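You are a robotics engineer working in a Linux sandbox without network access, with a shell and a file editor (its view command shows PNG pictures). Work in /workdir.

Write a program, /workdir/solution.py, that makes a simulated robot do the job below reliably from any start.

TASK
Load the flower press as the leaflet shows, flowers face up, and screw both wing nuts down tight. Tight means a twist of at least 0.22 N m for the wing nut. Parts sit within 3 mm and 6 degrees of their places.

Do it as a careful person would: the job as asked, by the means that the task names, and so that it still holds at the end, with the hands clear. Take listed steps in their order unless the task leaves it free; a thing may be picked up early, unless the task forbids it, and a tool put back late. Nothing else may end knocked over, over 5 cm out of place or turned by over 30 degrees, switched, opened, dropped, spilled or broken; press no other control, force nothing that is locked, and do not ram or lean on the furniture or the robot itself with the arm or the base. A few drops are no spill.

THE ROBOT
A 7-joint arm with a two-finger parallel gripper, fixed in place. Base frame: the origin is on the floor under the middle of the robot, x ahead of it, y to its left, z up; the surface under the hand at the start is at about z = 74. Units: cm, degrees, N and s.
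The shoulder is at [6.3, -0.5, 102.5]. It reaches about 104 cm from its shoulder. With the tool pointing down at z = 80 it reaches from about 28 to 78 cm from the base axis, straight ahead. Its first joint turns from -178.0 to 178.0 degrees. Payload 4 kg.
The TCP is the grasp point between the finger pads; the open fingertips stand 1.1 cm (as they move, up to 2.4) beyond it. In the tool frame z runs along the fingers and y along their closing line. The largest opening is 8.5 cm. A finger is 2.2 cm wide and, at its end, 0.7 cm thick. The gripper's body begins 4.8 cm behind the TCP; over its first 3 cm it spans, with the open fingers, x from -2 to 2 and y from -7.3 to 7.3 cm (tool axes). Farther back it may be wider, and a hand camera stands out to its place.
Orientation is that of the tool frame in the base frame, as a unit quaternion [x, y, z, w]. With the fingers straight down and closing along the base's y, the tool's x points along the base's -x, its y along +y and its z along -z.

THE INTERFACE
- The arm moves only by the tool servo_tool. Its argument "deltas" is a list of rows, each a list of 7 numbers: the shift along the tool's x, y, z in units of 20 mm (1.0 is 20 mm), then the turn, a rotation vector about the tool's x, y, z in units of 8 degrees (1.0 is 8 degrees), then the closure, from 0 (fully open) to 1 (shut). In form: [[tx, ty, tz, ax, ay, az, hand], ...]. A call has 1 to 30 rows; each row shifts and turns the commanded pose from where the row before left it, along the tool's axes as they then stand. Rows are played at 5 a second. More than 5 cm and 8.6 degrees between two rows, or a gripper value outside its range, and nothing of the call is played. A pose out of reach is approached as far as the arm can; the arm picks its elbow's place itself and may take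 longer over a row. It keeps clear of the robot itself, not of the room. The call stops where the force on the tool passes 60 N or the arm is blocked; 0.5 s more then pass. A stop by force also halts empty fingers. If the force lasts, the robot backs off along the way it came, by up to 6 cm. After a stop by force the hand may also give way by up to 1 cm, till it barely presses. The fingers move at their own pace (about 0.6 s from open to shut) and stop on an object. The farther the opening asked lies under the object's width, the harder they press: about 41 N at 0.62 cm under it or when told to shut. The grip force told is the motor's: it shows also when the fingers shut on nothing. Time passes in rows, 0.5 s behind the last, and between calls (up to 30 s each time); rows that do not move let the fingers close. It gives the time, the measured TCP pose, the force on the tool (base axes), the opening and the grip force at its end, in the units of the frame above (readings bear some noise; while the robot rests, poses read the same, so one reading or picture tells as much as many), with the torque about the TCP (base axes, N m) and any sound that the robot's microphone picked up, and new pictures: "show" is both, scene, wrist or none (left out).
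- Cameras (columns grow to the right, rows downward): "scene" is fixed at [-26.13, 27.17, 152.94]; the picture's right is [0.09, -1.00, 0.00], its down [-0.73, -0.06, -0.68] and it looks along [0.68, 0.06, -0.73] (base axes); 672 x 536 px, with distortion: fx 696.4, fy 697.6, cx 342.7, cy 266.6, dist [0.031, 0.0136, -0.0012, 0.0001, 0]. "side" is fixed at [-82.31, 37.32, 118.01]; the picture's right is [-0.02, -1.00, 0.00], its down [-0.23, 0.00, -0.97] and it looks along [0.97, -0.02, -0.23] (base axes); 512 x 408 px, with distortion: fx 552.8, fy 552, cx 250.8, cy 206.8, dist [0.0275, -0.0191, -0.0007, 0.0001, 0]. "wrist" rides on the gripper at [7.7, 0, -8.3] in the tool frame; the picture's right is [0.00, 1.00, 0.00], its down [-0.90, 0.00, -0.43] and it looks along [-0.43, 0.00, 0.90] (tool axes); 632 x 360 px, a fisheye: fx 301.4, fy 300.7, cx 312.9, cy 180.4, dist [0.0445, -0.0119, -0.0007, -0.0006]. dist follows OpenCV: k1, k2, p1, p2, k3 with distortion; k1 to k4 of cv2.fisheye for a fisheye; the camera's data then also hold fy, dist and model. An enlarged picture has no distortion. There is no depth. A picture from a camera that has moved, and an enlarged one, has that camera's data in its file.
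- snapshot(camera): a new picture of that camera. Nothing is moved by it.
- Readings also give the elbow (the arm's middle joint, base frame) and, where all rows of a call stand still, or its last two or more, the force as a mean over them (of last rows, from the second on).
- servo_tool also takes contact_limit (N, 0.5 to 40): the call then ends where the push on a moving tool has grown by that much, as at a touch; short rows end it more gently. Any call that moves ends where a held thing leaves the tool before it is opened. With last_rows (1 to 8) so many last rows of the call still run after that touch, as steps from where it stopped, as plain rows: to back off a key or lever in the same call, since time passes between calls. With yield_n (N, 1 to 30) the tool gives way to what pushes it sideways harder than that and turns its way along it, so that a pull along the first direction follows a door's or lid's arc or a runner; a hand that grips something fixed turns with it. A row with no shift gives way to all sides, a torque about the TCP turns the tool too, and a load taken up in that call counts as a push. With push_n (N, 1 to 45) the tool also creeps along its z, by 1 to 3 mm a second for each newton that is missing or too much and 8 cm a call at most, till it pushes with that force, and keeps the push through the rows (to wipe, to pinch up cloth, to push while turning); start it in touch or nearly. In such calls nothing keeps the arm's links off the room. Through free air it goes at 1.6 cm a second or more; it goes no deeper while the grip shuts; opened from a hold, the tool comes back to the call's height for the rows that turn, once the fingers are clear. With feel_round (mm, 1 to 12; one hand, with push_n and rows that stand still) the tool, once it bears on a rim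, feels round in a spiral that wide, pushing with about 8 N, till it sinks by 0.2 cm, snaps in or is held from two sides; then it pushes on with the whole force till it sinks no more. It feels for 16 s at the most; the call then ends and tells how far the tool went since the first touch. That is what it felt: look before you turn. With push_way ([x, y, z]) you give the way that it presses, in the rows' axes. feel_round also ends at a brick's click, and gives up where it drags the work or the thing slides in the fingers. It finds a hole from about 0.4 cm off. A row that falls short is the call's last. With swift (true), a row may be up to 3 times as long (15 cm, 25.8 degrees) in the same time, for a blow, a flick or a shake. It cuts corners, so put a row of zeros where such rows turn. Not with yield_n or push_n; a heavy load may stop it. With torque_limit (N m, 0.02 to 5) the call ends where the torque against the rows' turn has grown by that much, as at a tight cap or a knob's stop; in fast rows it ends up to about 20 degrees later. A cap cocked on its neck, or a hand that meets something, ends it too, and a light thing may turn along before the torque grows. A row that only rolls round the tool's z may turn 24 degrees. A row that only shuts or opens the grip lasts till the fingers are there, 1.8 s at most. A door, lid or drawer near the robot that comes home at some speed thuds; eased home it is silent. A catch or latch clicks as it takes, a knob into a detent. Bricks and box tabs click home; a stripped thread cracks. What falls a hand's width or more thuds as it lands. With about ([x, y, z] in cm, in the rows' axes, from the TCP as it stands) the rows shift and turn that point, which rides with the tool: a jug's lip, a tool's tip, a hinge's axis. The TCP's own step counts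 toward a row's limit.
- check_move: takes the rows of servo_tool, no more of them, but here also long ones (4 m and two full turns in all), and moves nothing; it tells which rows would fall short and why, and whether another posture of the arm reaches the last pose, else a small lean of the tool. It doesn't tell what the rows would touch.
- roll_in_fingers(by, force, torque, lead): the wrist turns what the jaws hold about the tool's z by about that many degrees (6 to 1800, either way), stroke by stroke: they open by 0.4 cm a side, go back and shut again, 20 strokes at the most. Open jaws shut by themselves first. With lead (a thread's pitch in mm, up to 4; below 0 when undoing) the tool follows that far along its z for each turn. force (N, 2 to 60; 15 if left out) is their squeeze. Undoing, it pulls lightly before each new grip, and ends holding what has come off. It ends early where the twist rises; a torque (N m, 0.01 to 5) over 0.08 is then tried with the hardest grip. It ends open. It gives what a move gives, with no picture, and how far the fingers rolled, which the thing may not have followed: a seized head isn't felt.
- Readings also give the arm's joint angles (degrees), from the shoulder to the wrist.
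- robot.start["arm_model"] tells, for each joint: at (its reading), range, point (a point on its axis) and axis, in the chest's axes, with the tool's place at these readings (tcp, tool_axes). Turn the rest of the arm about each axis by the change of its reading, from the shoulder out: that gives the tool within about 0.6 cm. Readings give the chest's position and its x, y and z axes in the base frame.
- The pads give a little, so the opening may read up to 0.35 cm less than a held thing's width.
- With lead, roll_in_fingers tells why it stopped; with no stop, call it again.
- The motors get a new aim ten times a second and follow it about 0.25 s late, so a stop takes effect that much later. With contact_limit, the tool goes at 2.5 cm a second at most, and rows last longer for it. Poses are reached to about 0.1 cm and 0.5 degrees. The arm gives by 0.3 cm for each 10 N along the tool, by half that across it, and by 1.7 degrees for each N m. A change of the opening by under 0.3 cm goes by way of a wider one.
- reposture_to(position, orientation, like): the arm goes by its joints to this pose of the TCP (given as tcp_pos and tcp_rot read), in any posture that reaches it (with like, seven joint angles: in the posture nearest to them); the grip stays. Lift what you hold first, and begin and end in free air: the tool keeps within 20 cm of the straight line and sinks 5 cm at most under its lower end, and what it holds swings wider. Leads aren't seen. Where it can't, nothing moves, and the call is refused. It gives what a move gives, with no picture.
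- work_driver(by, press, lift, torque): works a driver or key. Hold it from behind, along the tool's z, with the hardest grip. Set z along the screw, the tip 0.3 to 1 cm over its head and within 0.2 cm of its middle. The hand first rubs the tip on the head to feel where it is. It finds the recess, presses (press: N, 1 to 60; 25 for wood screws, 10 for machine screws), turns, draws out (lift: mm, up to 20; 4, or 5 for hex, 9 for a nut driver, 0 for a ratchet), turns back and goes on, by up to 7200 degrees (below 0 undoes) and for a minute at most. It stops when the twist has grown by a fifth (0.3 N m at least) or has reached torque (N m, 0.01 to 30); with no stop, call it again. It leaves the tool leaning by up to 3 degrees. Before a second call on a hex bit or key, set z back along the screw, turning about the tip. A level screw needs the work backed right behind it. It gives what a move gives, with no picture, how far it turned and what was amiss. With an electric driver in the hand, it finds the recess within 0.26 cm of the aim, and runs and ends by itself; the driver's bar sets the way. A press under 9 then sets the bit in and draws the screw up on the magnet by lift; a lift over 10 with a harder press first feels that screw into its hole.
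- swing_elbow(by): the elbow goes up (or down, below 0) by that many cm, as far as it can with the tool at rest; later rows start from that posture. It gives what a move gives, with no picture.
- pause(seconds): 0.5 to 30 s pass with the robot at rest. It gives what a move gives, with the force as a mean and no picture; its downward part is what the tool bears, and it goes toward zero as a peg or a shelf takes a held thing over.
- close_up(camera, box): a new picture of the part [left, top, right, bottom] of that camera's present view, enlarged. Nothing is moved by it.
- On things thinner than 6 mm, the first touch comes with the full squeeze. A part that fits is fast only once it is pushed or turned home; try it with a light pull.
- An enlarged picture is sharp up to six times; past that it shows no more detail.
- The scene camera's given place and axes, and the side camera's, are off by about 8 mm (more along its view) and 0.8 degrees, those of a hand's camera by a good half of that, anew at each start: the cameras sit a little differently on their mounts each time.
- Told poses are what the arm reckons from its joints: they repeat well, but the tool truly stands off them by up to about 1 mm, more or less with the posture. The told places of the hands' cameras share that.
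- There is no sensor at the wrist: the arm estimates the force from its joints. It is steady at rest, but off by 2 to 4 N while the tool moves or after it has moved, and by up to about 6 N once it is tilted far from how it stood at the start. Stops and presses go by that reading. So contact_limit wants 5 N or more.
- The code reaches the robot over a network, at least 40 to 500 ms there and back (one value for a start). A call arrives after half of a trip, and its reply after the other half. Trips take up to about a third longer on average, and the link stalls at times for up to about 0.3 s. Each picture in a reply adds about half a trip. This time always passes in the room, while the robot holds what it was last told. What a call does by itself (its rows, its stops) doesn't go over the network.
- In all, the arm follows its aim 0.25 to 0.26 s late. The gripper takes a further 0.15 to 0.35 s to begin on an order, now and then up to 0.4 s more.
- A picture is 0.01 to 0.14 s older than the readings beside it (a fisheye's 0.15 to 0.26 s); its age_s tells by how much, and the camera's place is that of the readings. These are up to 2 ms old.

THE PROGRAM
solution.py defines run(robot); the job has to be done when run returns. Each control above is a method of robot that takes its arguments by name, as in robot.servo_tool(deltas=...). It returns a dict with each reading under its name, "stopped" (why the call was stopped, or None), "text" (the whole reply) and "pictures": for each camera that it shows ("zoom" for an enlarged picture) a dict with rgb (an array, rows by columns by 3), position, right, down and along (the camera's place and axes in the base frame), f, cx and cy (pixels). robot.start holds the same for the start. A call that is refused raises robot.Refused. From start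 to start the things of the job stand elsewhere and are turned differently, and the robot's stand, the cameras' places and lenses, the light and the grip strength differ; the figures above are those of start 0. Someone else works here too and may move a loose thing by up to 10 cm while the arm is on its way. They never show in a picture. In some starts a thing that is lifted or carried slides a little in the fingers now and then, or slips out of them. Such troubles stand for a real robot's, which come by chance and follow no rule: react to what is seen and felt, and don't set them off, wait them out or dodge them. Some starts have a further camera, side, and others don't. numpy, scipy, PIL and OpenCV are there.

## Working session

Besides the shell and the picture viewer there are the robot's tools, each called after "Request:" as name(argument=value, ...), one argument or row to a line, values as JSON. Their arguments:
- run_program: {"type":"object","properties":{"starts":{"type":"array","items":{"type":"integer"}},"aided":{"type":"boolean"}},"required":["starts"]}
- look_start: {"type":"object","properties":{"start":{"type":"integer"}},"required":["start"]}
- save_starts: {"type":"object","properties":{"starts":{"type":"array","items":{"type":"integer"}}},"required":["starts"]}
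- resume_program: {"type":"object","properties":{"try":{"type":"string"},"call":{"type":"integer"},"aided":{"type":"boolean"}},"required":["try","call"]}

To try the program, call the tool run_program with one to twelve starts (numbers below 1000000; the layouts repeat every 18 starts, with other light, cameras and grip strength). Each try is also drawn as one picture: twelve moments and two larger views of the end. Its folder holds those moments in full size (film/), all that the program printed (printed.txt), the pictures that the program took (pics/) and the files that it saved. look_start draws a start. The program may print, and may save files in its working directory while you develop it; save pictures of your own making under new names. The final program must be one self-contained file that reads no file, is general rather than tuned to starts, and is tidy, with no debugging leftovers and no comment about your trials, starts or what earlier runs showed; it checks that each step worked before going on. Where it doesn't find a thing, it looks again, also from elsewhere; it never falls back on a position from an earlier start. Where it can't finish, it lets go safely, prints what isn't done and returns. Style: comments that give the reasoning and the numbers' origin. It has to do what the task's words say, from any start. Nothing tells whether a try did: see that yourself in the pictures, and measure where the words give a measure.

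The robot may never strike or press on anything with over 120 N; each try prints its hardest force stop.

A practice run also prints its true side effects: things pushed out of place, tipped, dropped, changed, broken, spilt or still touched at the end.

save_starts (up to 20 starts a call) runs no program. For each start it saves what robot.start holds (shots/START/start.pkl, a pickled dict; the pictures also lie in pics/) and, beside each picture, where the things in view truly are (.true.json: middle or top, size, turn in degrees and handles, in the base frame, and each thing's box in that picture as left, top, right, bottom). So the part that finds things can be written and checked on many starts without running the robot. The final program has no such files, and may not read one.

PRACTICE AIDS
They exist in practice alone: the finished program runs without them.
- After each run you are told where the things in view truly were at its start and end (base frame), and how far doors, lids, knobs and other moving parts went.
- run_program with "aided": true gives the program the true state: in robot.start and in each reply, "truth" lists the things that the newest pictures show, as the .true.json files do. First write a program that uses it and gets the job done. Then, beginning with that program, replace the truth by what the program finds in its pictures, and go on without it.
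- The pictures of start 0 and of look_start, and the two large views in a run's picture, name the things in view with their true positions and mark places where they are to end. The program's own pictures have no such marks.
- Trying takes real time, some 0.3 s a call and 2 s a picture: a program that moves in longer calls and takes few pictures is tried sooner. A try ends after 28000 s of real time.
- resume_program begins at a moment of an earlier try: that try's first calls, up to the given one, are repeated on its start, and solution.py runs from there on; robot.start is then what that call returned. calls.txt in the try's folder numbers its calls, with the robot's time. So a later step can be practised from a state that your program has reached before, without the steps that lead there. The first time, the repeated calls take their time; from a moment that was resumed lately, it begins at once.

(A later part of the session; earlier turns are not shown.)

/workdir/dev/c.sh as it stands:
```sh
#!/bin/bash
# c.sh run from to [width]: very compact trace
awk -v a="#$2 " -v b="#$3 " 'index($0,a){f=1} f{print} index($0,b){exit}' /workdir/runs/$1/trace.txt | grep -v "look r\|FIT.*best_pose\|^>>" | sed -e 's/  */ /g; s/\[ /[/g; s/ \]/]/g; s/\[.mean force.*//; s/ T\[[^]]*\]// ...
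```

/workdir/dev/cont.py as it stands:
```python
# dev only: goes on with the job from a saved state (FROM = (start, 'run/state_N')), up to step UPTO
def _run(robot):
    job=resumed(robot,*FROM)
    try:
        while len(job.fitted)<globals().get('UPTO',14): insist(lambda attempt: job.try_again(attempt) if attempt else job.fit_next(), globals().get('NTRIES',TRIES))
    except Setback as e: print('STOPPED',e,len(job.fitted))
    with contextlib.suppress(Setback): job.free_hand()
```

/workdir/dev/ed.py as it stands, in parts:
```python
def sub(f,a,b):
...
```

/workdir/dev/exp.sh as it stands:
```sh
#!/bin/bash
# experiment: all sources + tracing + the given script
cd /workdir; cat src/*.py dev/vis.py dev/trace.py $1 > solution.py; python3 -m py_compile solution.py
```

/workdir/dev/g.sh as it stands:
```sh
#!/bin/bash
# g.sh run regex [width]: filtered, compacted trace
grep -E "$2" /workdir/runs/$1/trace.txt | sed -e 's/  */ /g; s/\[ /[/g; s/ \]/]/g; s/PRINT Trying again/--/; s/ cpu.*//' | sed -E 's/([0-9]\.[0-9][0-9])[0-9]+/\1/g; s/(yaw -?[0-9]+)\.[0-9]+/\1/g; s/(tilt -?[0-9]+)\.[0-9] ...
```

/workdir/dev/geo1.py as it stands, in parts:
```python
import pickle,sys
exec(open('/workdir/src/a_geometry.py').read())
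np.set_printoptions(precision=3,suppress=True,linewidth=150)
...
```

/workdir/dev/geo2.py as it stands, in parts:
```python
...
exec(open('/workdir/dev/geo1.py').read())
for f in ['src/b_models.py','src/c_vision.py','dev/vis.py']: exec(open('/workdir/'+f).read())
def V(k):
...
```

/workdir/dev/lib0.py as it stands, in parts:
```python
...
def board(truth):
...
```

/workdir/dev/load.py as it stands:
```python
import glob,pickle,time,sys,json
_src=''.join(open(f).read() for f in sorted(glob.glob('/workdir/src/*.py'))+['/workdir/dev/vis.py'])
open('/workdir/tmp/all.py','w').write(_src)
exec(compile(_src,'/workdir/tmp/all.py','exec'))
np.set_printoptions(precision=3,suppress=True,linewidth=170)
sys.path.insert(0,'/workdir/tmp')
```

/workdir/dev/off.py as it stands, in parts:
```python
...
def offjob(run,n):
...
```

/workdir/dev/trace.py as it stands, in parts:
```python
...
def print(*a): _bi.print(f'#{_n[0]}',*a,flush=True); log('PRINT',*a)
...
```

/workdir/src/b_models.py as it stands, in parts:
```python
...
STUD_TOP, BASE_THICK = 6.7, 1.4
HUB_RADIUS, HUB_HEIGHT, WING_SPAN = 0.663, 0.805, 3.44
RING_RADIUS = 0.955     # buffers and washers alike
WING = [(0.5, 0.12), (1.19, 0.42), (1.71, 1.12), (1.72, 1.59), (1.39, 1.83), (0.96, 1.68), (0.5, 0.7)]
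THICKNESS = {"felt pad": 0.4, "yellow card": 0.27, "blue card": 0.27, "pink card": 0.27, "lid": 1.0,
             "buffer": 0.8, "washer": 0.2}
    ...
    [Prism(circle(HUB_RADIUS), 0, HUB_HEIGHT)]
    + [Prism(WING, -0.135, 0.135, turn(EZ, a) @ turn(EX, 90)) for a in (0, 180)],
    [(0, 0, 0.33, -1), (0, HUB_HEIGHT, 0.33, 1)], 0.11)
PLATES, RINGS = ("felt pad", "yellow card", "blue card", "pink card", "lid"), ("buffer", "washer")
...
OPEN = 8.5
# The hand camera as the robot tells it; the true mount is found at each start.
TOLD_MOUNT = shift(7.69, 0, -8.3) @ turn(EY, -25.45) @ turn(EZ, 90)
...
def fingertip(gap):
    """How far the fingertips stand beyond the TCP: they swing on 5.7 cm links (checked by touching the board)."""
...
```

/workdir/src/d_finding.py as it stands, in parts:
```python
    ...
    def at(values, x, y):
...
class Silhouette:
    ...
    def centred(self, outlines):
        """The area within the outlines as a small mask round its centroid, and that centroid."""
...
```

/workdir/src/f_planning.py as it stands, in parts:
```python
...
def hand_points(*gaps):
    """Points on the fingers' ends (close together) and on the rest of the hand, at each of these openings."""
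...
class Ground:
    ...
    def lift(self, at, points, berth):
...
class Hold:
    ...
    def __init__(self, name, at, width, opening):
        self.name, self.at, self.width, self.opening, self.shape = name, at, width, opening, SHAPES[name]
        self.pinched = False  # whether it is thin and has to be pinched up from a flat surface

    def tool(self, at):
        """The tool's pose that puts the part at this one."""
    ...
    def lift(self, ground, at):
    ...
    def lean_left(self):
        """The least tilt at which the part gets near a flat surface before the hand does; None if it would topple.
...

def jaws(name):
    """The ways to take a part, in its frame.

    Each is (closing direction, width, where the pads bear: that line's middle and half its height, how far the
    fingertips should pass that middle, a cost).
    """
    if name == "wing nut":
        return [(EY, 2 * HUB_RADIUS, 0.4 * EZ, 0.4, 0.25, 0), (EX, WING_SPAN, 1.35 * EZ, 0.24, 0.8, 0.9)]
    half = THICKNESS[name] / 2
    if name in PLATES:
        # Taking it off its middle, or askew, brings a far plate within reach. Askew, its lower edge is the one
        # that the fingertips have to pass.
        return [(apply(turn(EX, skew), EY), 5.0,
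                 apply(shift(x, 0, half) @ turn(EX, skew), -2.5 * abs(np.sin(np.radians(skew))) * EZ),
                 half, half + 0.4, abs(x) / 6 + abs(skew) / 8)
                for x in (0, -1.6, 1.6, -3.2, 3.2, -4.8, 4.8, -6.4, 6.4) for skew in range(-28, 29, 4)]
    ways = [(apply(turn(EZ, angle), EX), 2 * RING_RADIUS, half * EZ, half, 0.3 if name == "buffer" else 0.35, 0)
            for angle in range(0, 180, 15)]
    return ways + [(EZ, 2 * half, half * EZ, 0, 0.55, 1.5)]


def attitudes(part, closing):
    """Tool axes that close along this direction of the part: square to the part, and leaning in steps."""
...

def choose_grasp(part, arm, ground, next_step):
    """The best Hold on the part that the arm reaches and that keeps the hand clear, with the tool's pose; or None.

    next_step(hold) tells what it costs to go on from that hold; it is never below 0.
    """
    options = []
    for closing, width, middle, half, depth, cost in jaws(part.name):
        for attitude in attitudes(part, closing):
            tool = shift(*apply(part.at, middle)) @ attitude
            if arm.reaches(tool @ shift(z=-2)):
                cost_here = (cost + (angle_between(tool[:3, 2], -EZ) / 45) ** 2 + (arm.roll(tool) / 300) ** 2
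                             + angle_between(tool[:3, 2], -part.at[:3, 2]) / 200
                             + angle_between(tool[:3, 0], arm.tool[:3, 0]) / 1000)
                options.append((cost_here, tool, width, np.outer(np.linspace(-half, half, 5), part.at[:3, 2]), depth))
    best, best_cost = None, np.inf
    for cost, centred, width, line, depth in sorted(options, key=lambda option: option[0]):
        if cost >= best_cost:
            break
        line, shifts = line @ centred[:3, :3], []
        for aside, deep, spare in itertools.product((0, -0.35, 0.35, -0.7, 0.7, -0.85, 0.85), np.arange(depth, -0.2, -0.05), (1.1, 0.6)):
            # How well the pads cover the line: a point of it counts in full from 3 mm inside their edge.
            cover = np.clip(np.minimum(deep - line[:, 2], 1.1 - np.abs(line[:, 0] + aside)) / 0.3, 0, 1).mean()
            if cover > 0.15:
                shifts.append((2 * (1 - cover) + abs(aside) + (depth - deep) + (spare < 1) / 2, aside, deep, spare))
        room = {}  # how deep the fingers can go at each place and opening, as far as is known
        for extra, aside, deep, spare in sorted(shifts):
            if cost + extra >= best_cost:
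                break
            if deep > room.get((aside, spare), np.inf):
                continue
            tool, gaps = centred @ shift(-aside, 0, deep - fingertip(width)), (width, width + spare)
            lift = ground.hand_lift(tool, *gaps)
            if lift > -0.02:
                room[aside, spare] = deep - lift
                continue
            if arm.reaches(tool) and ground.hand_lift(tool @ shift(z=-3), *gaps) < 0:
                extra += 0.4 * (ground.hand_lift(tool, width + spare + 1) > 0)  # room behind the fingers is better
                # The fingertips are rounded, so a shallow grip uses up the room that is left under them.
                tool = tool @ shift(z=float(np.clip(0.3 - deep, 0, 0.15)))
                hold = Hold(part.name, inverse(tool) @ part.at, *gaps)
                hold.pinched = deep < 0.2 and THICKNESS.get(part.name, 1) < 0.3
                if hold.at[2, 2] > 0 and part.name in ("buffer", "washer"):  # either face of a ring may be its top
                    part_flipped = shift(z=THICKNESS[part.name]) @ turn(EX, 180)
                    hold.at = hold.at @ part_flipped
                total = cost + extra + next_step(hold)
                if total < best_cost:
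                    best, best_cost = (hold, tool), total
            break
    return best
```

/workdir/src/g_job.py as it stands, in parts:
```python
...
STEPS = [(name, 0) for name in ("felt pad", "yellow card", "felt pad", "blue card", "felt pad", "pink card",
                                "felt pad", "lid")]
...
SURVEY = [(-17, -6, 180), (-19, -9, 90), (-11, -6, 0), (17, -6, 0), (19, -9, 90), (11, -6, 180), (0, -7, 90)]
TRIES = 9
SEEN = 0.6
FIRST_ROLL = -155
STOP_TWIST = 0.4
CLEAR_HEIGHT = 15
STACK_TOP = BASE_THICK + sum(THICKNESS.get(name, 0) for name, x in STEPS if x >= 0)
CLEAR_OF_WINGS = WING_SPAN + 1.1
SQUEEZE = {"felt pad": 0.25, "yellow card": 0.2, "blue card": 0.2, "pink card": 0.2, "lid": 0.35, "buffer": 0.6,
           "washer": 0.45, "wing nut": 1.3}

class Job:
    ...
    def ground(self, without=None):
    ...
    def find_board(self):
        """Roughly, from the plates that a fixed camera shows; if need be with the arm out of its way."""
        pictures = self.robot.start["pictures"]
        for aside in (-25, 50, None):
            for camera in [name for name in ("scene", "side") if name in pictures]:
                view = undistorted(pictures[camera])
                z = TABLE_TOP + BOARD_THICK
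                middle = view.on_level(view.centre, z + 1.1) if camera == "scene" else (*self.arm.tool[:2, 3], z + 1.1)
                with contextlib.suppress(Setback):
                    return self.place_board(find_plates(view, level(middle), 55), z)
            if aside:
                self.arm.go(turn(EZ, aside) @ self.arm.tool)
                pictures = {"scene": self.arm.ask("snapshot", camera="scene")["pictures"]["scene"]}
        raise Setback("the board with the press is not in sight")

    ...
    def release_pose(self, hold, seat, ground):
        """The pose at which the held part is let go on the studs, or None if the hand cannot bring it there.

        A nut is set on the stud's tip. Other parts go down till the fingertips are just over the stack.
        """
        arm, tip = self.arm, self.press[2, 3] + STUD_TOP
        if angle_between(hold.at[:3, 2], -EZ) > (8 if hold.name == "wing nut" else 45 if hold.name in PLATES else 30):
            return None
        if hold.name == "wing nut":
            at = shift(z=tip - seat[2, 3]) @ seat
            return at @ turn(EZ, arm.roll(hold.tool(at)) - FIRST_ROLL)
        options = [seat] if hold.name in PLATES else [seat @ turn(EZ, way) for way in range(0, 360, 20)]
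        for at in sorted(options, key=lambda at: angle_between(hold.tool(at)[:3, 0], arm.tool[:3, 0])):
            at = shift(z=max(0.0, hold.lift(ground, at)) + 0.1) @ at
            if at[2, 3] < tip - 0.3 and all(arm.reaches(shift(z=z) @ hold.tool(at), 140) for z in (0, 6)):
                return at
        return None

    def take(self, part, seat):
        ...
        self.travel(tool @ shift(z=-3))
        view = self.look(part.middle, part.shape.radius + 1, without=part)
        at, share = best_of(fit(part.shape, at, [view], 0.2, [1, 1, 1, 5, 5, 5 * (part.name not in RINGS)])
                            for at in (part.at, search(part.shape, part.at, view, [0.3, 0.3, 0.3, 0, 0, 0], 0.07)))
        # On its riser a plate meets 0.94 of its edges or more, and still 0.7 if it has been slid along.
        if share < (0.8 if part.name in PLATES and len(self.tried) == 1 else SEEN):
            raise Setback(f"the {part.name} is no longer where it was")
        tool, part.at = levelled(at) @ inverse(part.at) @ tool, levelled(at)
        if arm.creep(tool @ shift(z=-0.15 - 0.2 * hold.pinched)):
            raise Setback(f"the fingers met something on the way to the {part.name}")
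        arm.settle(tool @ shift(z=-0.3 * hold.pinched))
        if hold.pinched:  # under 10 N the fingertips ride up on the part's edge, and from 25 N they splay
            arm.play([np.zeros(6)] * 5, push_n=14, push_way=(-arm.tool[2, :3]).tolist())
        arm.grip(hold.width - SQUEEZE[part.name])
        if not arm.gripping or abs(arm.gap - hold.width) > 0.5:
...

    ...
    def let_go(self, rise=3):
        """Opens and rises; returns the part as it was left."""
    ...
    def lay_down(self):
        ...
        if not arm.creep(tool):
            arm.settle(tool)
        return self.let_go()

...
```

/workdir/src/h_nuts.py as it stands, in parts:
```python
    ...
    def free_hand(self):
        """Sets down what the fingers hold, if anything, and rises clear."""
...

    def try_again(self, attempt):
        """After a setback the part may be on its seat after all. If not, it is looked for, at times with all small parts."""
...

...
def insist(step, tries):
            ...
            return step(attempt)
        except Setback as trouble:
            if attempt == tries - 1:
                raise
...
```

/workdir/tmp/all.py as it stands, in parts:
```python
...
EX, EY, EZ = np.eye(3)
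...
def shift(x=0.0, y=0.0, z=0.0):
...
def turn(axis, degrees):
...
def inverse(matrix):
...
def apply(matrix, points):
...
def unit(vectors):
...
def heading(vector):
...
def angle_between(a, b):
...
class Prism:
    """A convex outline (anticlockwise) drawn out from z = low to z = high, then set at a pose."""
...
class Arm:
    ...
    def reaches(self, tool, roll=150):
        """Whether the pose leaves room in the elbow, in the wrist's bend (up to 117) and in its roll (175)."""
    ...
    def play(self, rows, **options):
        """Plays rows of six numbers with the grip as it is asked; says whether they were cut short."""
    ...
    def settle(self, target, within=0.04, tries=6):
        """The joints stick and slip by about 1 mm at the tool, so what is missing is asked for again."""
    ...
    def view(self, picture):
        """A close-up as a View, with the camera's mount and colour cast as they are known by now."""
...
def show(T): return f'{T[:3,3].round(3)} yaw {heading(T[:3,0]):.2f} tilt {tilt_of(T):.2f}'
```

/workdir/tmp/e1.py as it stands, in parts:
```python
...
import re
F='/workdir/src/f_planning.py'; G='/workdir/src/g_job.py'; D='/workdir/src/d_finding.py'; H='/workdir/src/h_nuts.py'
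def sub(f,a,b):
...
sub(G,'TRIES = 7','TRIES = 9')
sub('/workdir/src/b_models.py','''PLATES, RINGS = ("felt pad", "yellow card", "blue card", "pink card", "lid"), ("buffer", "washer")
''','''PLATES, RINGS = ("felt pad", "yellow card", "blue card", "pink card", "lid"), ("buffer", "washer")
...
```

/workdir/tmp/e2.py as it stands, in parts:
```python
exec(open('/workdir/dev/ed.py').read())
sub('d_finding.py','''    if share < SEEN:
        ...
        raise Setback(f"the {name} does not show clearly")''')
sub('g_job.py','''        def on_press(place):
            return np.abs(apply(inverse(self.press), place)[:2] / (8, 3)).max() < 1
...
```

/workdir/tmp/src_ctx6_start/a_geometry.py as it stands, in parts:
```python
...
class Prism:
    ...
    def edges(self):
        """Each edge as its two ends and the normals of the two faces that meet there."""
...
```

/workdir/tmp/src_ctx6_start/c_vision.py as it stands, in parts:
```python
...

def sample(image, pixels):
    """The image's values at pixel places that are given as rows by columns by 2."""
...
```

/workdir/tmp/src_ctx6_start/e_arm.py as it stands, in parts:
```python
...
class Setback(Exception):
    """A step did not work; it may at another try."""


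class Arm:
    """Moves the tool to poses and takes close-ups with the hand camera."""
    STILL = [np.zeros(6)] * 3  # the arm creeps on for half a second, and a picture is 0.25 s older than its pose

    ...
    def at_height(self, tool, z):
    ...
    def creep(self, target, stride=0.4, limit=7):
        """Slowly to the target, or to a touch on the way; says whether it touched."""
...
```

```bash
cd /workdir; cat > tmp/e3.py <<'EOF'
exec(open('/workdir/dev/ed.py').read())
sub('f_planning.py','''                hold.pinched = deep < 0.2 and THICKNESS.get(part.name, 1) < 0.3
''','')
sub('f_planning.py','''        self.pinched = False  # whether it is thin and has to be pinched up from a flat surface
''','')
sub('g_job.py','''        arm.settle(tool @ shift(z=-0.3 * hold.pinched))
        if hold.pinched:  # under 10 N the fingertips ride up on the part's edge, and from 25 N they splay
            arm.play([np.zeros(6)] * 5, push_n=14, push_way=(-arm.tool[2, :3]).tolist())
''','''        arm.settle(tool)
''')
sub('g_job.py','-0.15 - 0.2 * hold.pinched','-0.15')
sub('g_job.py','"washer": 0.45, "wing nut": 1.3','"washer": 0.6, "wing nut": 1.3')
sub('g_job.py','(8 if hold.name == "wing nut" else 45 if hold.name in PLATES else 30)','{"wing nut": 8, "buffer": 30, "washer": 53}.get(hold.name, 45)')
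sub('f_planning.py','''def choose_grasp(''','''def pad_places(name, line, axis, depth):
    """Where the middle of the gripped line may lie on the pads, as (cost, way off their middle, way from their end).

    line and the part's axis are given in the tool's axes.
    """
    least = 0.17 if name == "washer" else -0.2
    for aside, deep in itertools.product((0, -0.35, 0.35, -0.7, 0.7, -0.85, 0.85), np.arange(depth, least, -0.05)):
        # How well the pads cover the line: a point of it counts in full from 3 mm inside their edge.
        cover = np.clip(np.minimum(deep - line[:, 2], 1.1 - np.abs(line[:, 0] + aside)) / 0.3, 0, 1).mean()
        if cover > 0.15:
            yield 2 * (1 - cover) + abs(aside) + depth - deep, aside, deep
    # The pads' ends ride up on a washer that lies flat, but their corners catch it if they lean by 35 degrees
    # or more. With the camera uppermost it is then in full view.
    if name == "washer" and 0.55 < axis[0] < 0.7:
        yield 1.5 - 3 * (axis[0] - 0.55), 0.06 * axis[0] - 1.1, -0.06 * axis[2]


def choose_grasp(''')
sub('f_planning.py','''        line, shifts = line @ centred[:3, :3], []
        for aside, deep, spare in itertools.product((0, -0.35, 0.35, -0.7, 0.7, -0.85, 0.85), np.arange(depth, -0.2, -0.05), (1.1, 0.6)):
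            # How well the pads cover the line: a point of it counts in full from 3 mm inside their edge.
            cover = np.clip(np.minimum(deep - line[:, 2], 1.1 - np.abs(line[:, 0] + aside)) / 0.3, 0, 1).mean()
            if cover > 0.15:
                shifts.append((2 * (1 - cover) + abs(aside) + (depth - deep) + (spare < 1) / 2, aside, deep, spare))
''','''        places = pad_places(part.name, line @ centred[:3, :3], part.at[:3, 2] @ centred[:3, :3], depth)
        shifts = [(extra + (spare < 1) / 2, aside, deep, spare) for extra, aside, deep in places for spare in (1.1, 0.6)]
''')
EOF
python3 tmp/e3.py; cat > tmp/a4.py <<'EOF'
exec(open('/workdir/dev/off.py').read())
import time
for run,n in (('025_start7',384),('025_start7',464),('025_start8',366),('022_start8',418),('022_start9',546)):
    J=offjob(run,n); A=J.arm
    for part in [p for p in J.loose if p.name==STEPS[len(J.fitted)][0]]:
        g=J.ground(without=part); sunk=g.lift(part.at,part.shape.corners,0)
        if abs(sunk)<.2: g.to_board=shift(z=sunk)@g.to_board
        seat=J.seat(STEPS[len(J.fitted)][1]); t=time.time()
        r=choose_grasp(part,A,g,lambda h: 0 if J.release_pose(h,seat,g) is not None else 3)
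        print(run,part.name,show(inverse(J.board)@part.at),'|',r and (show(inverse(J.board)@r[1]),show(r[0].at),J.release_pose(r[0],seat,g) is not None),f'{time.time()-t:.1f}')
EOF
python3 tmp/a4.py | sed 's/  */ /g'; (echo "FROM=(7,'025_start7/state_384'); DROP=('washer','wing nut'); UPTO=14; EARLIEST=0.15"; cat dev/inject.py dev/cont.py) > tmp/x1.py; dev/exp.sh tmp/x1.py
```

```text
025_start7 washer [ 2.892 -9.523 0.906] yaw 45.19 tilt 0.00 | ('[ 2.892 -9.523 3.065] yaw 120.19 tilt 180.00', '[-0. -0. 2.159] yaw 75.00 tilt 180.00', True) 0.3
025_start7 washer [-4.441 -5.606 0.049] yaw 45.19 tilt 0.00 | ('[-4.338 -5.987 2.571] yaw 105.19 tilt 145.00', '[-1.123 -0. 2.292] yaw 64.69 tilt 145.00', True) 1.1
025_start7 washer [ 2.876 -9.453 0.912] yaw 45.19 tilt 0.00 | ('[ 2.876 -9.453 3.071] yaw 120.19 tilt 180.00', '[0. 0. 2.159] yaw 75.00 tilt 180.00', True) 0.3
025_start7 washer [-13.72 -7.529 0.011] yaw 45.19 tilt 0.00 | ('[-13.522 -7.87 2.532] yaw 120.19 tilt 145.00', '[-1.123 0. 2.292] yaw 77.62 tilt 145.00', True) 1.1
025_start8 washer [ 2.843 -9.459 0.898] yaw 44.99 tilt 0.00 | ('[ 2.843 -9.459 3.057] yaw 119.99 tilt 180.00', '[0. 0. 2.159] yaw 75.00 tilt 180.00', True) 0.2
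025_start8 washer [-3.314 -8.106 -0.008] yaw 44.99 tilt 0.00 | ('[-3.212 -8.487 2.513] yaw 104.99 tilt 145.00', '[-1.123 0. 2.292] yaw 64.69 tilt 145.00', True) 1.0
022_start8 washer [-3.632 -0.286 4.848] yaw 45.01 tilt 0.00 | ('[-3.25 -0.389 7.37 ] yaw 165.01 tilt 145.00', '[-1.123 0. 2.292] yaw 115.31 tilt 145.00', True) 1.1
022_start9 buffer [2.554 4.284 0.01 ] yaw 44.93 tilt 0.00 | ('[2.555 4.984 2.519] yaw 89.93 tilt 180.00', '[-0.7 -0. 2.509] yaw 45.00 tilt 180.00', True) 0.4
```

```bash
cd /workdir; sed -i 's/yield 1.5 - 3 \* (axis\[0\] - 0.55), /yield 5.3 - 6 * axis[0], /' src/f_planning.py; dev/exp.sh tmp/x1.py
```

```text
(no output)
```

Request:
resume_program(
  try="025_start7",
  call=384,
  aided=true,
)

```text
start 7: the program ran to its end; ended at 1615 s after 482 calls; force stops 0; side effects: none; picture: runs/030_start7/film.png
truly, at the start (base frame, cm): felt pad middle [24.9, 39.0, 76.2], turned -45.0 degrees; yellow flower card middle [62.4, 12.9, 76.1], turned -45.0 degrees; felt pad middle [30.5, 44.7, 76.2], turned -45.0 degrees; blue flower card middle [56.7, 7.2, 76.1], turned -45.0 degrees; felt pad middle [36.2, 50.3, 76.2], turned -45.0 degrees; pink flower card middle [68.0, 18.5, 76.1], turned -45.0 degrees; felt pad middle [41.9, 56.0, 76.2], turned -45.0 degrees; press lid middle [73.7, 24.2, 76.5], turned -45.0 degrees; rubber buffer middle [43.6, 36.3, 75.6], turned -9.0 degrees; washer middle [44.7, 31.0, 76.2], turned 135.0 degrees; rubber buffer middle [46.7, 15.8, 75.6], turned -81.0 degrees; washer middle [48.6, 27.0, 76.2], turned 135.0 degrees; wing nut middle [57.1, 24.3, 76.1], turned -115.0 degrees; wing nut middle [48.1, 8.5, 74.9], turned 149.0 degrees; press base middle [53.4, 35.7, 78.5], turned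 -45.0 degrees; press board middle [56.9, 39.2, 75.1], turned -45.0 degrees
truly, at the end (base frame, cm): felt pad middle [53.4, 35.7, 78.9], turned -44.0 degrees; yellow flower card middle [53.3, 35.7, 77.1], turned -45.0 degrees; felt pad middle [53.4, 35.7, 78.2], turned -44.0 degrees; blue flower card middle [53.4, 35.8, 77.8], turned -45.0 degrees; felt pad middle [53.3, 35.7, 76.8], turned -45.0 degrees; pink flower card middle [53.4, 35.7, 78.5], turned -44.0 degrees; felt pad middle [53.3, 35.7, 77.5], turned -45.0 degrees; press lid middle [53.4, 35.7, 79.6], turned -45.0 degrees; rubber buffer middle [49.1, 39.9, 80.5], turned -32.0 degrees; washer middle [49.1, 39.9, 81.0], turned -132.0 degrees; rubber buffer middle [57.6, 31.6, 80.5], turned -82.0 degrees; washer middle [57.5, 31.6, 81.0], turned 155.0 degrees; wing nut middle [49.2, 39.9, 82.0], turned 42.0 degrees; wing nut middle [65.8, 34.7, 75.8], turned 67.0 degrees; press base middle [53.4, 35.8, 78.5], turned -45.0 degrees; press board middle [56.9, 39.2, 75.1], turned -45.0 degrees
#13 Trying again: the arm stopped short (None).
#40 Trying again: the washer is no longer where it was.
#101 Trying again: the washer has slipped from the fingers.
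#159 Trying again: the arm stopped short (None).
#281 Trying again: the wing nut has slipped from the fingers.
#313 Trying again: there was no room to take the wing nut.
#337 Trying again: there was no room to take the wing nut.
#361 Trying again: there was no room to take the wing nut.
#385 Trying again: there was no room to take the wing nut.
#409 Trying again: there was no room to take the wing nut.
#433 Trying again: there was no room to take the wing nut.
#457 Trying again: there was no room to take the wing nut.
#481 STOPPED there was no room to take the wing nut 13
#482 end cpu 101
```

```bash
cd /workdir; dev/g.sh 030_start7 'GRASP|TRUE wing|FOUND wing|DROPPED' 150 | sed -n 1,22p; ls runs/030_start7/*.pkl | tr '\n' ' '; cat > tmp/a1.py <<'EOF'
exec(open('/workdir/dev/off.py').read())
import glob
n=sorted(int(f.split('_')[-1][:-4]) for f in glob.glob('/workdir/runs/030_start7/state_*'))[-1]
J=offjob('030_start7',n); A=J.arm
part=[p for p in J.loose if p.name=='wing nut'][0]; g=J.ground(without=part); print(show(inverse(J.board)@part.at), (inverse(J.board)@part.at).round(2), g.lift(part.at,part.shape.corners,0))
print(np.linalg.norm((part.middle-A.shoulder)[:2]), heading(part.middle-A.shoulder))
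for closing,width,middle,half,depth,cost in jaws('wing nut'):
    row=[]
    for att in attitudes(part,closing):
        tool=shift(*apply(part.at,middle))@att@shift(0,0,depth-fingertip(width))
        f,r=hand_points(width,width+.6)
        row.append((bool(A.reaches(tool)),round(g.lift(tool,f,.1),2),round(g.lift(tool,r,.4)+.4,2),round(angle_between(tool[:3,2],-EZ))))
    print(closing,(part.at[:3,:3]@closing).round(2),len(row),[r for r in row if r[0]])
EOF
python3 tmp/a1.py
```

```text
GRASP washer w 1.91 open 3.01 tool [-4.25 -6.27 2.50] yaw 105 tilt 138 roll -30 in hand [-1.12 -0. 2.28] yaw 66 tilt 138 next 0.0
DROPPED washer 6 8 [-4.40 -5.69 6.01] yaw 45 tilt 0
TRUE wing nut [10.6 -5.3 1.] tilt 0
TRUE wing nut [15.4 -22.8 -0.2] tilt 0
FOUND wing nut [10.8 -5.4 0.9] tilt 0 [21, 33]
FOUND wing nut [15.6 -23. -0.3] tilt 0 [21, 33]
GRASP washer w 1.91 open 3.01 tool [-5.15 -5.01 2.48] yaw 90 tilt 138 roll -5 in hand [-1.12 -0. 2.28] yaw 53 tilt 138 next 0.0
TRUE wing nut [10.6 -5.3 1.] tilt 0
TRUE wing nut [15.4 -22.8 -0.2] tilt 0
FOUND wing nut [10.8 -5.4 0.9] tilt 0 [48, 60]
FOUND wing nut [15.6 -23. -0.3] tilt 0 [48, 60]
GRASP washer w 1.91 open 3.01 tool [-14.74 -6.83 2.47] yaw 90 tilt 138 roll 11 in hand [-1.12 -0. 2.28] yaw 53 tilt 138 next 0.0
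GRASP washer w 1.91 open 3.01 tool [2.89 -9.52 3.06] yaw 75 tilt 180 roll 2 in hand [0. -0. 2.15] yaw 30 tilt 180 next 0.0
DROPPED washer 8 9 [5.75 -0.58 8.26] yaw 39 tilt 0
TRUE wing nut [10.6 -5.3 1.] tilt 0
TRUE wing nut [15.4 -22.8 -0.2] tilt 0
FOUND wing nut [10.8 -5.4 0.9] tilt 0 [109, 121]
FOUND wing nut [15.6 -23. -0.3] tilt 0 [109, 121]
GRASP washer w 1.91 open 3.01 tool [7.07 -5.97 2.44] yaw 90 tilt 138 roll -24 in hand [-1.12 0. 2.28] yaw 53 tilt 138 next 0.0
GRASP wing nut w 1.33 open 2.43 tool [10.75 -5.41 2.53] yaw 110 tilt 180 roll -40 in hand [0. 0. 2.52] yaw -0 tilt 180 next 0.0
DROPPED wing nut 12 21 [-1.03 -0.90 7.73] yaw -152 tilt 0
TRUE wing nut [0.6 -1.5 5.9] tilt 0
runs/030_start7/state_1.pkl runs/030_start7/state_133.pkl runs/030_start7/state_150.pkl runs/030_start7/state_184.pkl runs/030_start7/state_271.pkl runs/030_start7/state_313.pkl runs/030_start7/state_337.pkl runs/030_start7/state_361.pkl runs/030_start7/state_37.pkl runs/030_start7/state_385.pkl runs/030_start7/state_409.pkl runs/030_start7/state_433.pkl runs/030_start7/state_457.pkl runs/030_start7/state_481.pkl runs/030_start7/state_72.pkl runs/030_start7/state_91.pkl [8.677 7.686 0.649] yaw 112.14 tilt 90.28 [[-0.36 -0.11  0.93  8.68]
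 [ 0.88  0.28  0.38  7.69]
 [-0.3   0.95 -0.    0.65]
 [ 0.    0.    0.    1.  ]] 0.017172335994945942
69.04696161469266 29.903805537114867
[0. 1. 0.] [0.12 0.27 0.95] 0 []
[1. 0. 0.] [ 0.37  0.88 -0.3 ] 34 [(True, 1.44, 8.35, 58), (True, 1.43, 6.09, 51), (True, 1.4, 3.92, 45), (True, 1.35, 1.94, 39), (True, 1.29, 2.69, 33), (True, 1.2, 3.55, 27), (True, 1.2, 3.55, 27), (True, 1.29, 2.69, 33), (True, 1.35, 1.94, 39), (True, 1.4, 1.58, 45), (True, 1.43, 2.21, 51), (True, 1.44, 2.7, 58)]
```

```bash
cd /workdir; cat > tmp/e4.py <<'EOF'
exec(open('/workdir/dev/ed.py').read())
sub('f_planning.py','def jaws(name):','def jaws(part):')
sub('f_planning.py','''    if name == "wing nut":
        return [(EY, 2 * HUB_RADIUS, 0.4 * EZ, 0.4, 0.25, 0), (EX, WING_SPAN, 1.35 * EZ, 0.24, 0.8, 0.9)]
''','''    name, up = part.name, part.at[2, :3]
    if name == "wing nut":
        ways = [(EY, 2 * HUB_RADIUS, 0.4 * EZ, 0.4, 0.25, 0), (EX, WING_SPAN, 1.35 * EZ, 0.24, 0.8, 0.9)]
        if abs(up[2]) < 0.3 and 0.1 < abs(up[0]) < 0.45:
            # On its side, with one wing raised, it is taken on the level; the lower wing's edge has to be passed.
            ways.append((unit(np.cross(up, EZ)), np.abs(up[:2]) @ (WING_THICK, WING_SPAN),
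                         1.35 * EZ - (abs(up[0]) * WING_SPAN - WING_THICK) / 2 * up, 0.24, 0.3, 0.9))
        return ways
''')
sub('f_planning.py','in jaws(part.name):','in jaws(part):')
sub('f_planning.py','(0, -0.35, 0.35, -0.7, 0.7, -0.85, 0.85)','(0, -0.35, 0.35, -0.7, 0.7, -0.85, 0.85, -0.95, 0.95)')
sub('b_models.py','HUB_RADIUS, HUB_HEIGHT, WING_SPAN = 0.663, 0.805, 3.44','HUB_RADIUS, HUB_HEIGHT, WING_SPAN, WING_THICK = 0.663, 0.805, 3.44, 0.27')
sub('b_models.py','Prism(WING, -0.135, 0.135,','Prism(WING, -WING_THICK / 2, WING_THICK / 2,')
EOF
python3 tmp/e4.py; cat > tmp/a4.py <<'EOF'
exec(open('/workdir/dev/off.py').read())
import time
J=offjob('030_start7',313); A=J.arm
part=[p for p in J.loose if p.name=='wing nut'][0]; at0=part.at
for way in range(0,360,45):
    part.at=shift(*at0[:3,3])@turn(EZ,way)@shift(*-at0[:3,3])@at0
    g=J.ground(without=part); sunk=g.lift(part.at,part.shape.corners,0)
    if abs(sunk)<.2: g.to_board=shift(z=sunk)@g.to_board
    t=time.time()
    def nxt(h):
        l=h.lean_left(); return 10 if l is None else 1.5+l/16
    r=choose_grasp(part,A,g,nxt)
    print(way,r and (show(inverse(J.board)@r[1]),show(r[0].at),r[0].width,r[0].lean_left()),f'{time.time()-t:.1f}')
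EOF
python3 tmp/a4.py | sed 's/  */ /g'; head -3 runs/030_start7/calls.txt; tail -2 runs/030_start7/calls.txt; grep -n "#31[23] " runs/030_start7/trace.txt | cut -c1-80
```

```text
0 ('[9.95 8.234 2.249] yaw 22.11 tilt 180.00', '[-1.35 0. 1.576] yaw -90.11 tilt 89.69', np.float64(3.3343490227408323), None) 0.3
45 ('[9.298 9.145 2.358] yaw 67.11 tilt 166.00', '[-1.903 0. 1.262] yaw -94.97 tilt 75.69', np.float64(3.3343490227408323), None) 0.1
90 ('[8.191 8.976 2.249] yaw -67.89 tilt 180.00', '[1.35 0. 1.576] yaw 89.89 tilt 89.69', np.float64(3.3343490227408323), None) 0.1
135 ('[7.133 8.387 2.249] yaw 157.11 tilt 180.00', '[-1.7 0. 1.576] yaw -90.11 tilt 89.69', np.float64(3.3343490227408323), None) 0.3
180 ('[8.097 7.481 2.249] yaw 22.11 tilt 180.00', '[ 0.65 -0. 1.576] yaw 89.89 tilt 89.69', np.float64(3.3343490227408323), None) 0.2
225 ('[8.027 6.135 2.429] yaw 67.11 tilt 152.00', '[0.7 0. 2.362] yaw 99.29 tilt 117.69', np.float64(3.3343490227408323), 16) 0.1
270 ('[9.075 6.799 2.249] yaw -67.89 tilt 180.00', '[-1. 0. 1.576] yaw -90.11 tilt 89.69', np.float64(3.3343490227408323), None) 0.2
315 ('[10.636 6.908 2.336] yaw -22.89 tilt 138.00', '[-0.45 0. 2.643] yaw -76.82 tilt 131.69', np.float64(3.3343490227408323), 0) 0.2
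1 1.8 s servo_tool
2 4.6 s servo_tool
3 4.7 s close_up
865 1611.4 s close_up
866 1614.9 s servo_tool
555:   #312 t1283.8 _play n=5  p[65.36, 29.63, 84.19] F[1.0, 0.3, -1.0] T[0.05, 
556:   #313 look r=3.5
```

```bash
cd /workdir; grep -n "def jaws" -A14 src/f_planning.py | head -20; sed -n '695,699p' runs/030_start7/calls.txt
```

```text
98:def jaws(part):
99-    """The ways to take a part, in its frame.
100-
101-    Each is (closing direction, width, where the pads bear: that line's middle and half its height, how far the
102-    fingertips should pass that middle, a cost).
103-    """
104-    name, up = part.name, part.at[2, :3]
105-    if name == "wing nut":
106-        ways = [(EY, 2 * HUB_RADIUS, 0.4 * EZ, 0.4, 0.25, 0), (EX, WING_SPAN, 1.35 * EZ, 0.24, 0.8, 0.9)]
107-        if abs(up[2]) < 0.3 and 0.1 < abs(up[0]) < 0.45:
108-            # On its side, with one wing raised, it is taken on the level; the lower wing's edge has to be passed.
109-            ways.append((unit(np.cross(up, EZ)), np.abs(up[:2]) @ (WING_THICK, WING_SPAN),
110-                         1.35 * EZ - (abs(up[0]) * WING_SPAN - WING_THICK) / 2 * up, 0.24, 0.3, 0.9))
111-        return ways
112-    half = THICKNESS[name] / 2
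695 1281.9 s close_up
696 1283.8 s servo_tool
697 1283.9 s close_up
698 1287.0 s servo_tool
699 1287.8 s servo_tool
```

```bash
cd /workdir; (echo "FROM=(7,'030_start7/state_313'); UPTO=14"; sed -e '/^Job.thread_on=_t_on/d' dev/inject.py; cat dev/cont.py) > tmp/x1.py; dev/exp.sh tmp/x1.py
```

```text
(no output)
```

Request:
resume_program(
  try="030_start7",
  call=697,
  aided=true,
)

```text
start 7: the program ran to its end; ended at 1578 s after 155 calls; force stops 0; side effects: none; picture: runs/031_start7/film.png
truly, at the start (base frame, cm): felt pad middle [24.9, 39.0, 76.2], turned -45.0 degrees; yellow flower card middle [62.4, 12.9, 76.1], turned -45.0 degrees; felt pad middle [30.5, 44.7, 76.2], turned -45.0 degrees; blue flower card middle [56.7, 7.2, 76.1], turned -45.0 degrees; felt pad middle [36.2, 50.3, 76.2], turned -45.0 degrees; pink flower card middle [68.0, 18.5, 76.1], turned -45.0 degrees; felt pad middle [41.9, 56.0, 76.2], turned -45.0 degrees; press lid middle [73.7, 24.2, 76.5], turned -45.0 degrees; rubber buffer middle [43.6, 36.3, 75.6], turned -9.0 degrees; washer middle [44.7, 31.0, 76.2], turned 135.0 degrees; rubber buffer middle [46.7, 15.8, 75.6], turned -81.0 degrees; washer middle [48.6, 27.0, 76.2], turned 135.0 degrees; wing nut middle [57.1, 24.3, 76.1], turned -115.0 degrees; wing nut middle [48.1, 8.5, 74.9], turned 149.0 degrees; press base middle [53.4, 35.7, 78.5], turned -45.0 degrees; press board middle [56.9, 39.2, 75.1], turned -45.0 degrees
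truly, at the end (base frame, cm): felt pad middle [53.4, 35.7, 78.9], turned -44.0 degrees; yellow flower card middle [53.3, 35.7, 77.1], turned -44.0 degrees; felt pad middle [53.3, 35.7, 78.2], turned -44.0 degrees; blue flower card middle [53.3, 35.7, 77.8], turned -44.0 degrees; felt pad middle [53.3, 35.7, 76.8], turned -44.0 degrees; pink flower card middle [53.4, 35.7, 78.5], turned -44.0 degrees; felt pad middle [53.3, 35.7, 77.5], turned -44.0 degrees; press lid middle [53.4, 35.7, 79.6], turned -44.0 degrees; rubber buffer middle [49.1, 39.9, 80.5], turned -32.0 degrees; washer middle [49.1, 39.9, 81.0], turned -131.0 degrees; rubber buffer middle [57.6, 31.7, 80.5], turned -83.0 degrees; washer middle [57.6, 31.7, 81.0], turned 154.0 degrees; wing nut middle [49.1, 39.9, 82.0], turned 42.0 degrees; wing nut middle [57.6, 31.6, 82.0], turned -72.0 degrees; press base middle [53.4, 35.7, 78.5], turned -44.0 degrees; press board middle [56.9, 39.3, 75.1], turned -45.0 degrees
#12 Trying again: the fingers did not close on the wing nut.
#155 end cpu 23
```

```bash
cd /workdir; dev/g.sh 031_start7 'GRASP|TRUE wing|FOUND wing|>> lay_down|PRINT|FIT.*(take|look_in_hand|best_pose).*share (0.[7-9]|1)' 150 | head -24; dev/c.sh 031_start7 7 12; python3 dev/nuts.py 031_start7 | tail -12 | cut -c1-200
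```

```text
GRASP wing nut w 3.33 open 4.43 tool [9.95 8.23 2.24] yaw 22 tilt 180 roll 53 in hand [-1.35 0. 1.57] yaw -90 tilt 89 next 10.0
FIT 1 take wing nut share 0.87 at [8.61 7.66 0.69] yaw 112 tilt 90 moved [-0.10 0.01 0.02] [-0. -0. 2.1]
FIT 2 take wing nut share 0.89 at [8.61 7.66 0.69] yaw 112 tilt 90 moved [-0.02 0.02 -0.06] [-0. -0. 2.1]
--: the fingers did not close on the wing nut.
TRUE wing nut [-6.1 0.1 6.9] tilt 0
TRUE wing nut [9.1 6.7 0.6] tilt 116
FIT 3 best_pose wing nut share 0.89 at [8.52 6.89 0.95] yaw 68 tilt 116 moved [-0.04 -0.02 -0.02] [0.1 2.2 3.7]
FIT 4 best_pose wing nut share 0.89 at [8.52 6.88 0.95] yaw 68 tilt 116 moved [-0.03 0.02 -0.04] [-3.6 1.6 -0.4]
FIT 5 best_pose wing nut share 0.89 at [8.52 6.89 0.95] yaw 68 tilt 116 moved [0.01 0.03 0.02] [-1.2 -0.8 -1.1]
FIT 6 best_pose wing nut share 0.86 at [8.53 6.88 0.92] yaw 68 tilt 116 moved [0.00 -0.01 -0.03] [0.2 -0.1 -0.3]
FIT 7 best_pose wing nut share 0.93 at [8.53 6.90 0.99] yaw 68 tilt 116 moved [0.01 0.00 0.04] [-0.1 0.1 0.3]
FOUND wing nut [9.3 6.6 0.6] tilt 116 [21, 33]
GRASP wing nut w 3.44 open 4.54 tool [10.70 6.03 2.31] yaw 159 tilt 124 roll -68 in hand [0.22 0. 2.67] yaw 90 tilt 119 next 2.5
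FIT 8 take wing nut share 0.75 at [8.46 6.93 0.88] yaw 68 tilt 115 moved [-0.03 0.06 -0.11] [-1.2 -0. 0.4]
FIT 9 take wing nut share 0.75 at [8.46 6.93 0.88] yaw 68 tilt 115 moved [0.01 -0.04 0.13] [-1.1 -0. -0.6]
>> lay_down
FIT 10 best_pose wing nut share 0.93 at [0.21 -13.95 0.06] yaw 120 tilt 0 moved [0.04 -0.06 -0.08] [-3.5 4.3 1.]
FIT 11 best_pose wing nut share 0.92 at [0.21 -13.95 0.06] yaw -59 tilt 0 moved [0.04 -0.00 -0.07] [1.9 -2.1 2.]
FIT 12 best_pose wing nut share 0.93 at [0.21 -13.95 0.06] yaw -59 tilt 0 moved [0.09 0.17 -0.07] [2.2 12.9 -2.1]
FIT 13 best_pose wing nut share 0.92 at [0.21 -13.95 0.06] yaw 120 tilt 0 moved [0.09 0.09 0.00] [-2.5 -6.4 -0.]
FIT 14 best_pose wing nut share 0.93 at [0.21 -13.95 0.06] yaw 120 tilt 0 moved [0.04 -0.06 -0.08] [-3.5 4.3 1.]
FIT 15 best_pose wing nut share 0.93 at [0.20 -13.98 -0.02] yaw 120 tilt 0 moved [-0.02 -0.01 -0.08] [-0.1 0.1 0.1]
FIT 16 best_pose wing nut share 0.94 at [0.20 -13.94 0.01] yaw 120 tilt 0 moved [-0.00 0.01 -0.04] [-0.1 -0. -0.]
GRASP wing nut w 1.33 open 2.43 tool [0.20 -13.94 2.53] yaw 120 tilt 180 roll -41 in hand [0. -0. 2.52] yaw 0 tilt 180 next 0.0
 #7 _play n=3 p[66.17, 34.27, 77.44] F[0.3, 1.4, 2.5] gap 4.49 0.0 
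 #8 _play n=3 p[66.24, 34.27, 77.45] F[-0.5, 1.2, 2.5] gap 4.52 0.3 
 #9 _play n=3 p[66.25, 34.24, 77.47] F[1.9, -0.3, 3.4] gap 4.52 0.6 
 #10 _play n=3 p[66.24, 34.28, 77.45] F[1.3, -0.8, 3.5] gap 4.52 0.5 
 #11 _play n=3 p[66.25, 34.28, 77.44] F[3.3, -1.1, 6.1] gap 4.52 0.7 
 #12 _play n=1 p[66.23, 34.21, 77.64] F[1.5, -2.5, 6.6] gap 2.08 1.2 
031_start7 
  start_nut 5.9 c: 6.40 6.38 6.35 6.30 6.23 6.18 6.11 6.08 6.03 5.96/0.60Nm 5.89/0.60Nm 5.88/0.45Nm STOP5.79/0.60Nm STOP5.82/0.69Nm 
```

View /workdir/runs/031_start7/film.png

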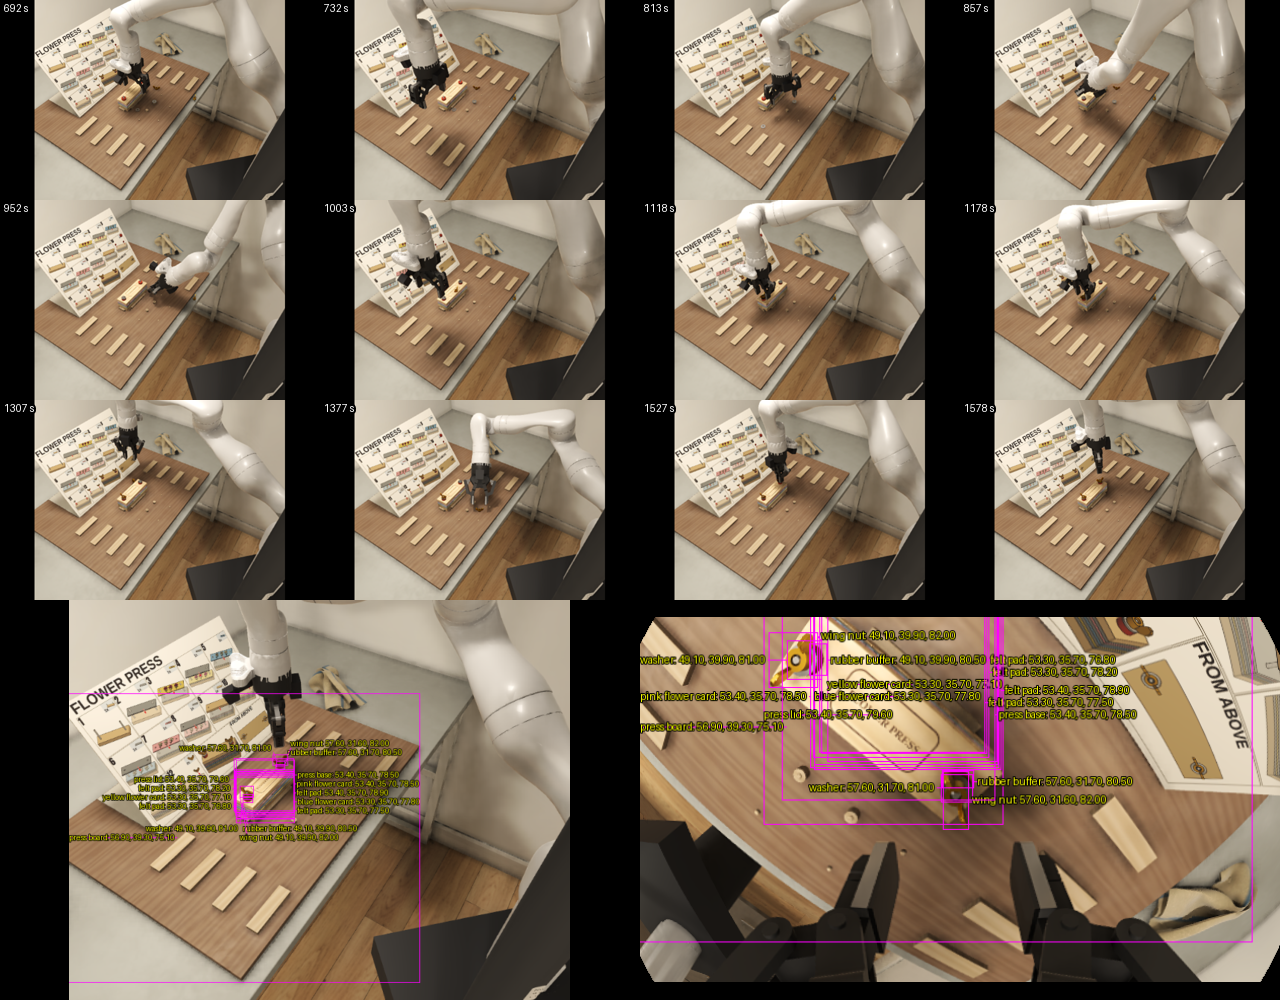

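```bash
cd /workdir; cat > tmp/e5.py <<'EOF'
exec(open('/workdir/dev/ed.py').read())
s=open('/workdir/src/a_geometry.py').read()
open('/workdir/src/a_geometry.py','w').write('''"""Loads the flower press as its leaflet shows and screws both wing nuts down tight.

A fixed camera gives the board's rough place. The hand camera then surveys the board, is calibrated on the
plates and the fingertips, and finds each part by fitting its edges. Each part is taken with a grasp that keeps
the hand clear, found anew in the hand, threaded on the studs and checked on its seat. A part that lies badly
is set down upright and taken again; one that has slipped or been moved is looked for. The nuts are turned half
a turn at a time till the torque stops the wrist. Lengths are in cm, angles in degrees, forces in N.
"""
'''+s)
sub('g_job.py','''TRIES = 9
SEEN = 0.6
FIRST_ROLL = -155
STOP_TWIST = 0.4
CLEAR_HEIGHT = 15
STACK_TOP = BASE_THICK + sum(THICKNESS.get(name, 0) for name, x in STEPS if x >= 0)
CLEAR_OF_WINGS = WING_SPAN + 1.1
SQUEEZE =''','''TRIES = 9           # for each step: three rounds of the three survey places
CLEAR_HEIGHT = 15   # the TCP's height over the board at which the fingertips are 6 cm over the studs
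STACK_TOP = BASE_THICK + sum(THICKNESS.get(name, 0) for name, x in STEPS if x >= 0)  # the washers' upper faces
CLEAR_OF_WINGS = WING_SPAN + 1.1  # the opening at which the fingers can roll round a nut
FIRST_ROLL = -155   # a nut is set on with the wrist wound back, 20 short of its limit, for a long first stroke
# The task asks for 0.22 N m. The arm reckons the twist from its joints and may be off by 0.15 N m.
STOP_TWIST = 0.4
# How far under its width each part is gripped; 0.62 gives the full 41 N. Cards buckle, so they get the least.
SQUEEZE =''')
sub('c_vision.py','''def sample(image, pixels):''','''SEEN = 0.6  # the share of its edges that a fit has to meet; a true one meets 0.75 or more, a chance one about 0.3


def sample(image, pixels):''')
sub('b_models.py','the true mount is found at each start.','its true mount is found by calibration.')
sub('e_arm.py','''    """A step did not work; it may at another try."""
''','''    """A step did not work; it may at another try."""


# A picture that shows nothing of what is expected may also leave a sum or a fit without a solution.
TROUBLES = (Setback, ValueError, ArithmeticError, IndexError, cv2.error)
''')
sub('h_nuts.py','''        except Setback as trouble:
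            if attempt == tries - 1:''','''        except TROUBLES as trouble:
            if attempt == tries - 1:''')
sub('h_nuts.py','''    except Setback as trouble:
        left =''','''    except TROUBLES as trouble:
        left =''')
sub('h_nuts.py','''    with contextlib.suppress(Setback):
        job.free_hand()''','''    with contextlib.suppress(*TROUBLES):
        job.withdraw()''')
sub('h_nuts.py','''    def try_again(self, attempt):''','''    def withdraw(self):
        """As free_hand; a part for which no free place is found is lowered till it touches, and let go there."""
        try:
            self.free_hand()
        except TROUBLES:
            if self.held:
                self.arm.creep(self.arm.at_height(self.arm.tool, self.board[2, 3]))
                self.let_go()
            self.free_hand()

    def try_again(self, attempt):''')
EOF
python3 tmp/e5.py; cat > dev/build.sh <<'EOF'
#!/bin/bash
# the final program: the sources alone
cd /workdir; cat src/*.py > solution.py; python3 -m py_compile solution.py; wc -l solution.py
EOF
chmod +x dev/build.sh; dev/build.sh; python3 -m pyflakes solution.py 2>&1 | head; python3 - <<'EOF'
import re,ast
s=open('/workdir/solution.py').read(); t=ast.parse(s); names=set()
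for n in ast.walk(t):
    if isinstance(n,(ast.FunctionDef,ast.ClassDef)): names.add(n.name)
    if isinstance(n,ast.Name) and n.id.isupper(): names.add(n.id)
    if isinstance(n,ast.Attribute) and isinstance(n.ctx,ast.Store): names.add(n.attr)
print([n for n in names if len(re.findall(r'\b'+n+r'\b',s))<2])
for i,l in enumerate(s.split('\n')):
    if len(l)>125: print(i+1,len(l),l.strip()[:70])
EOF
cp -r src tmp/src_032
```

```text
1881 solution.py
python3.13: No module named pyflakes
['run']
285 126 box(4, 10.4, -1.7, 1.7, -13, -8.9), box(-5.1, -2.7, -1.7, 1.7, -13.2, 
725 129 outside, rim, brim, hole = np.split(sample(image, view.project(places[
1109 128 for aside, deep in itertools.product((0, -0.35, 0.35, -0.7, 0.7, -0.85
1393 127 for place in last[:self.missing(name)] + low[:self.missing(name)] + hi
1419 128 self.place_board([part.at for part in self.loose], np.median([part.at[
1468 130 cost = 1.5 * sum(distance(tool, other) < 1.2 and angle_between(tool[:3
1544 128 if not any(solid.placed(tool @ hold.at).hides(tip, (tool @ arm.mount)[
```

```bash
cd /workdir; dev/exp.sh; nproc
```

```text
2
```

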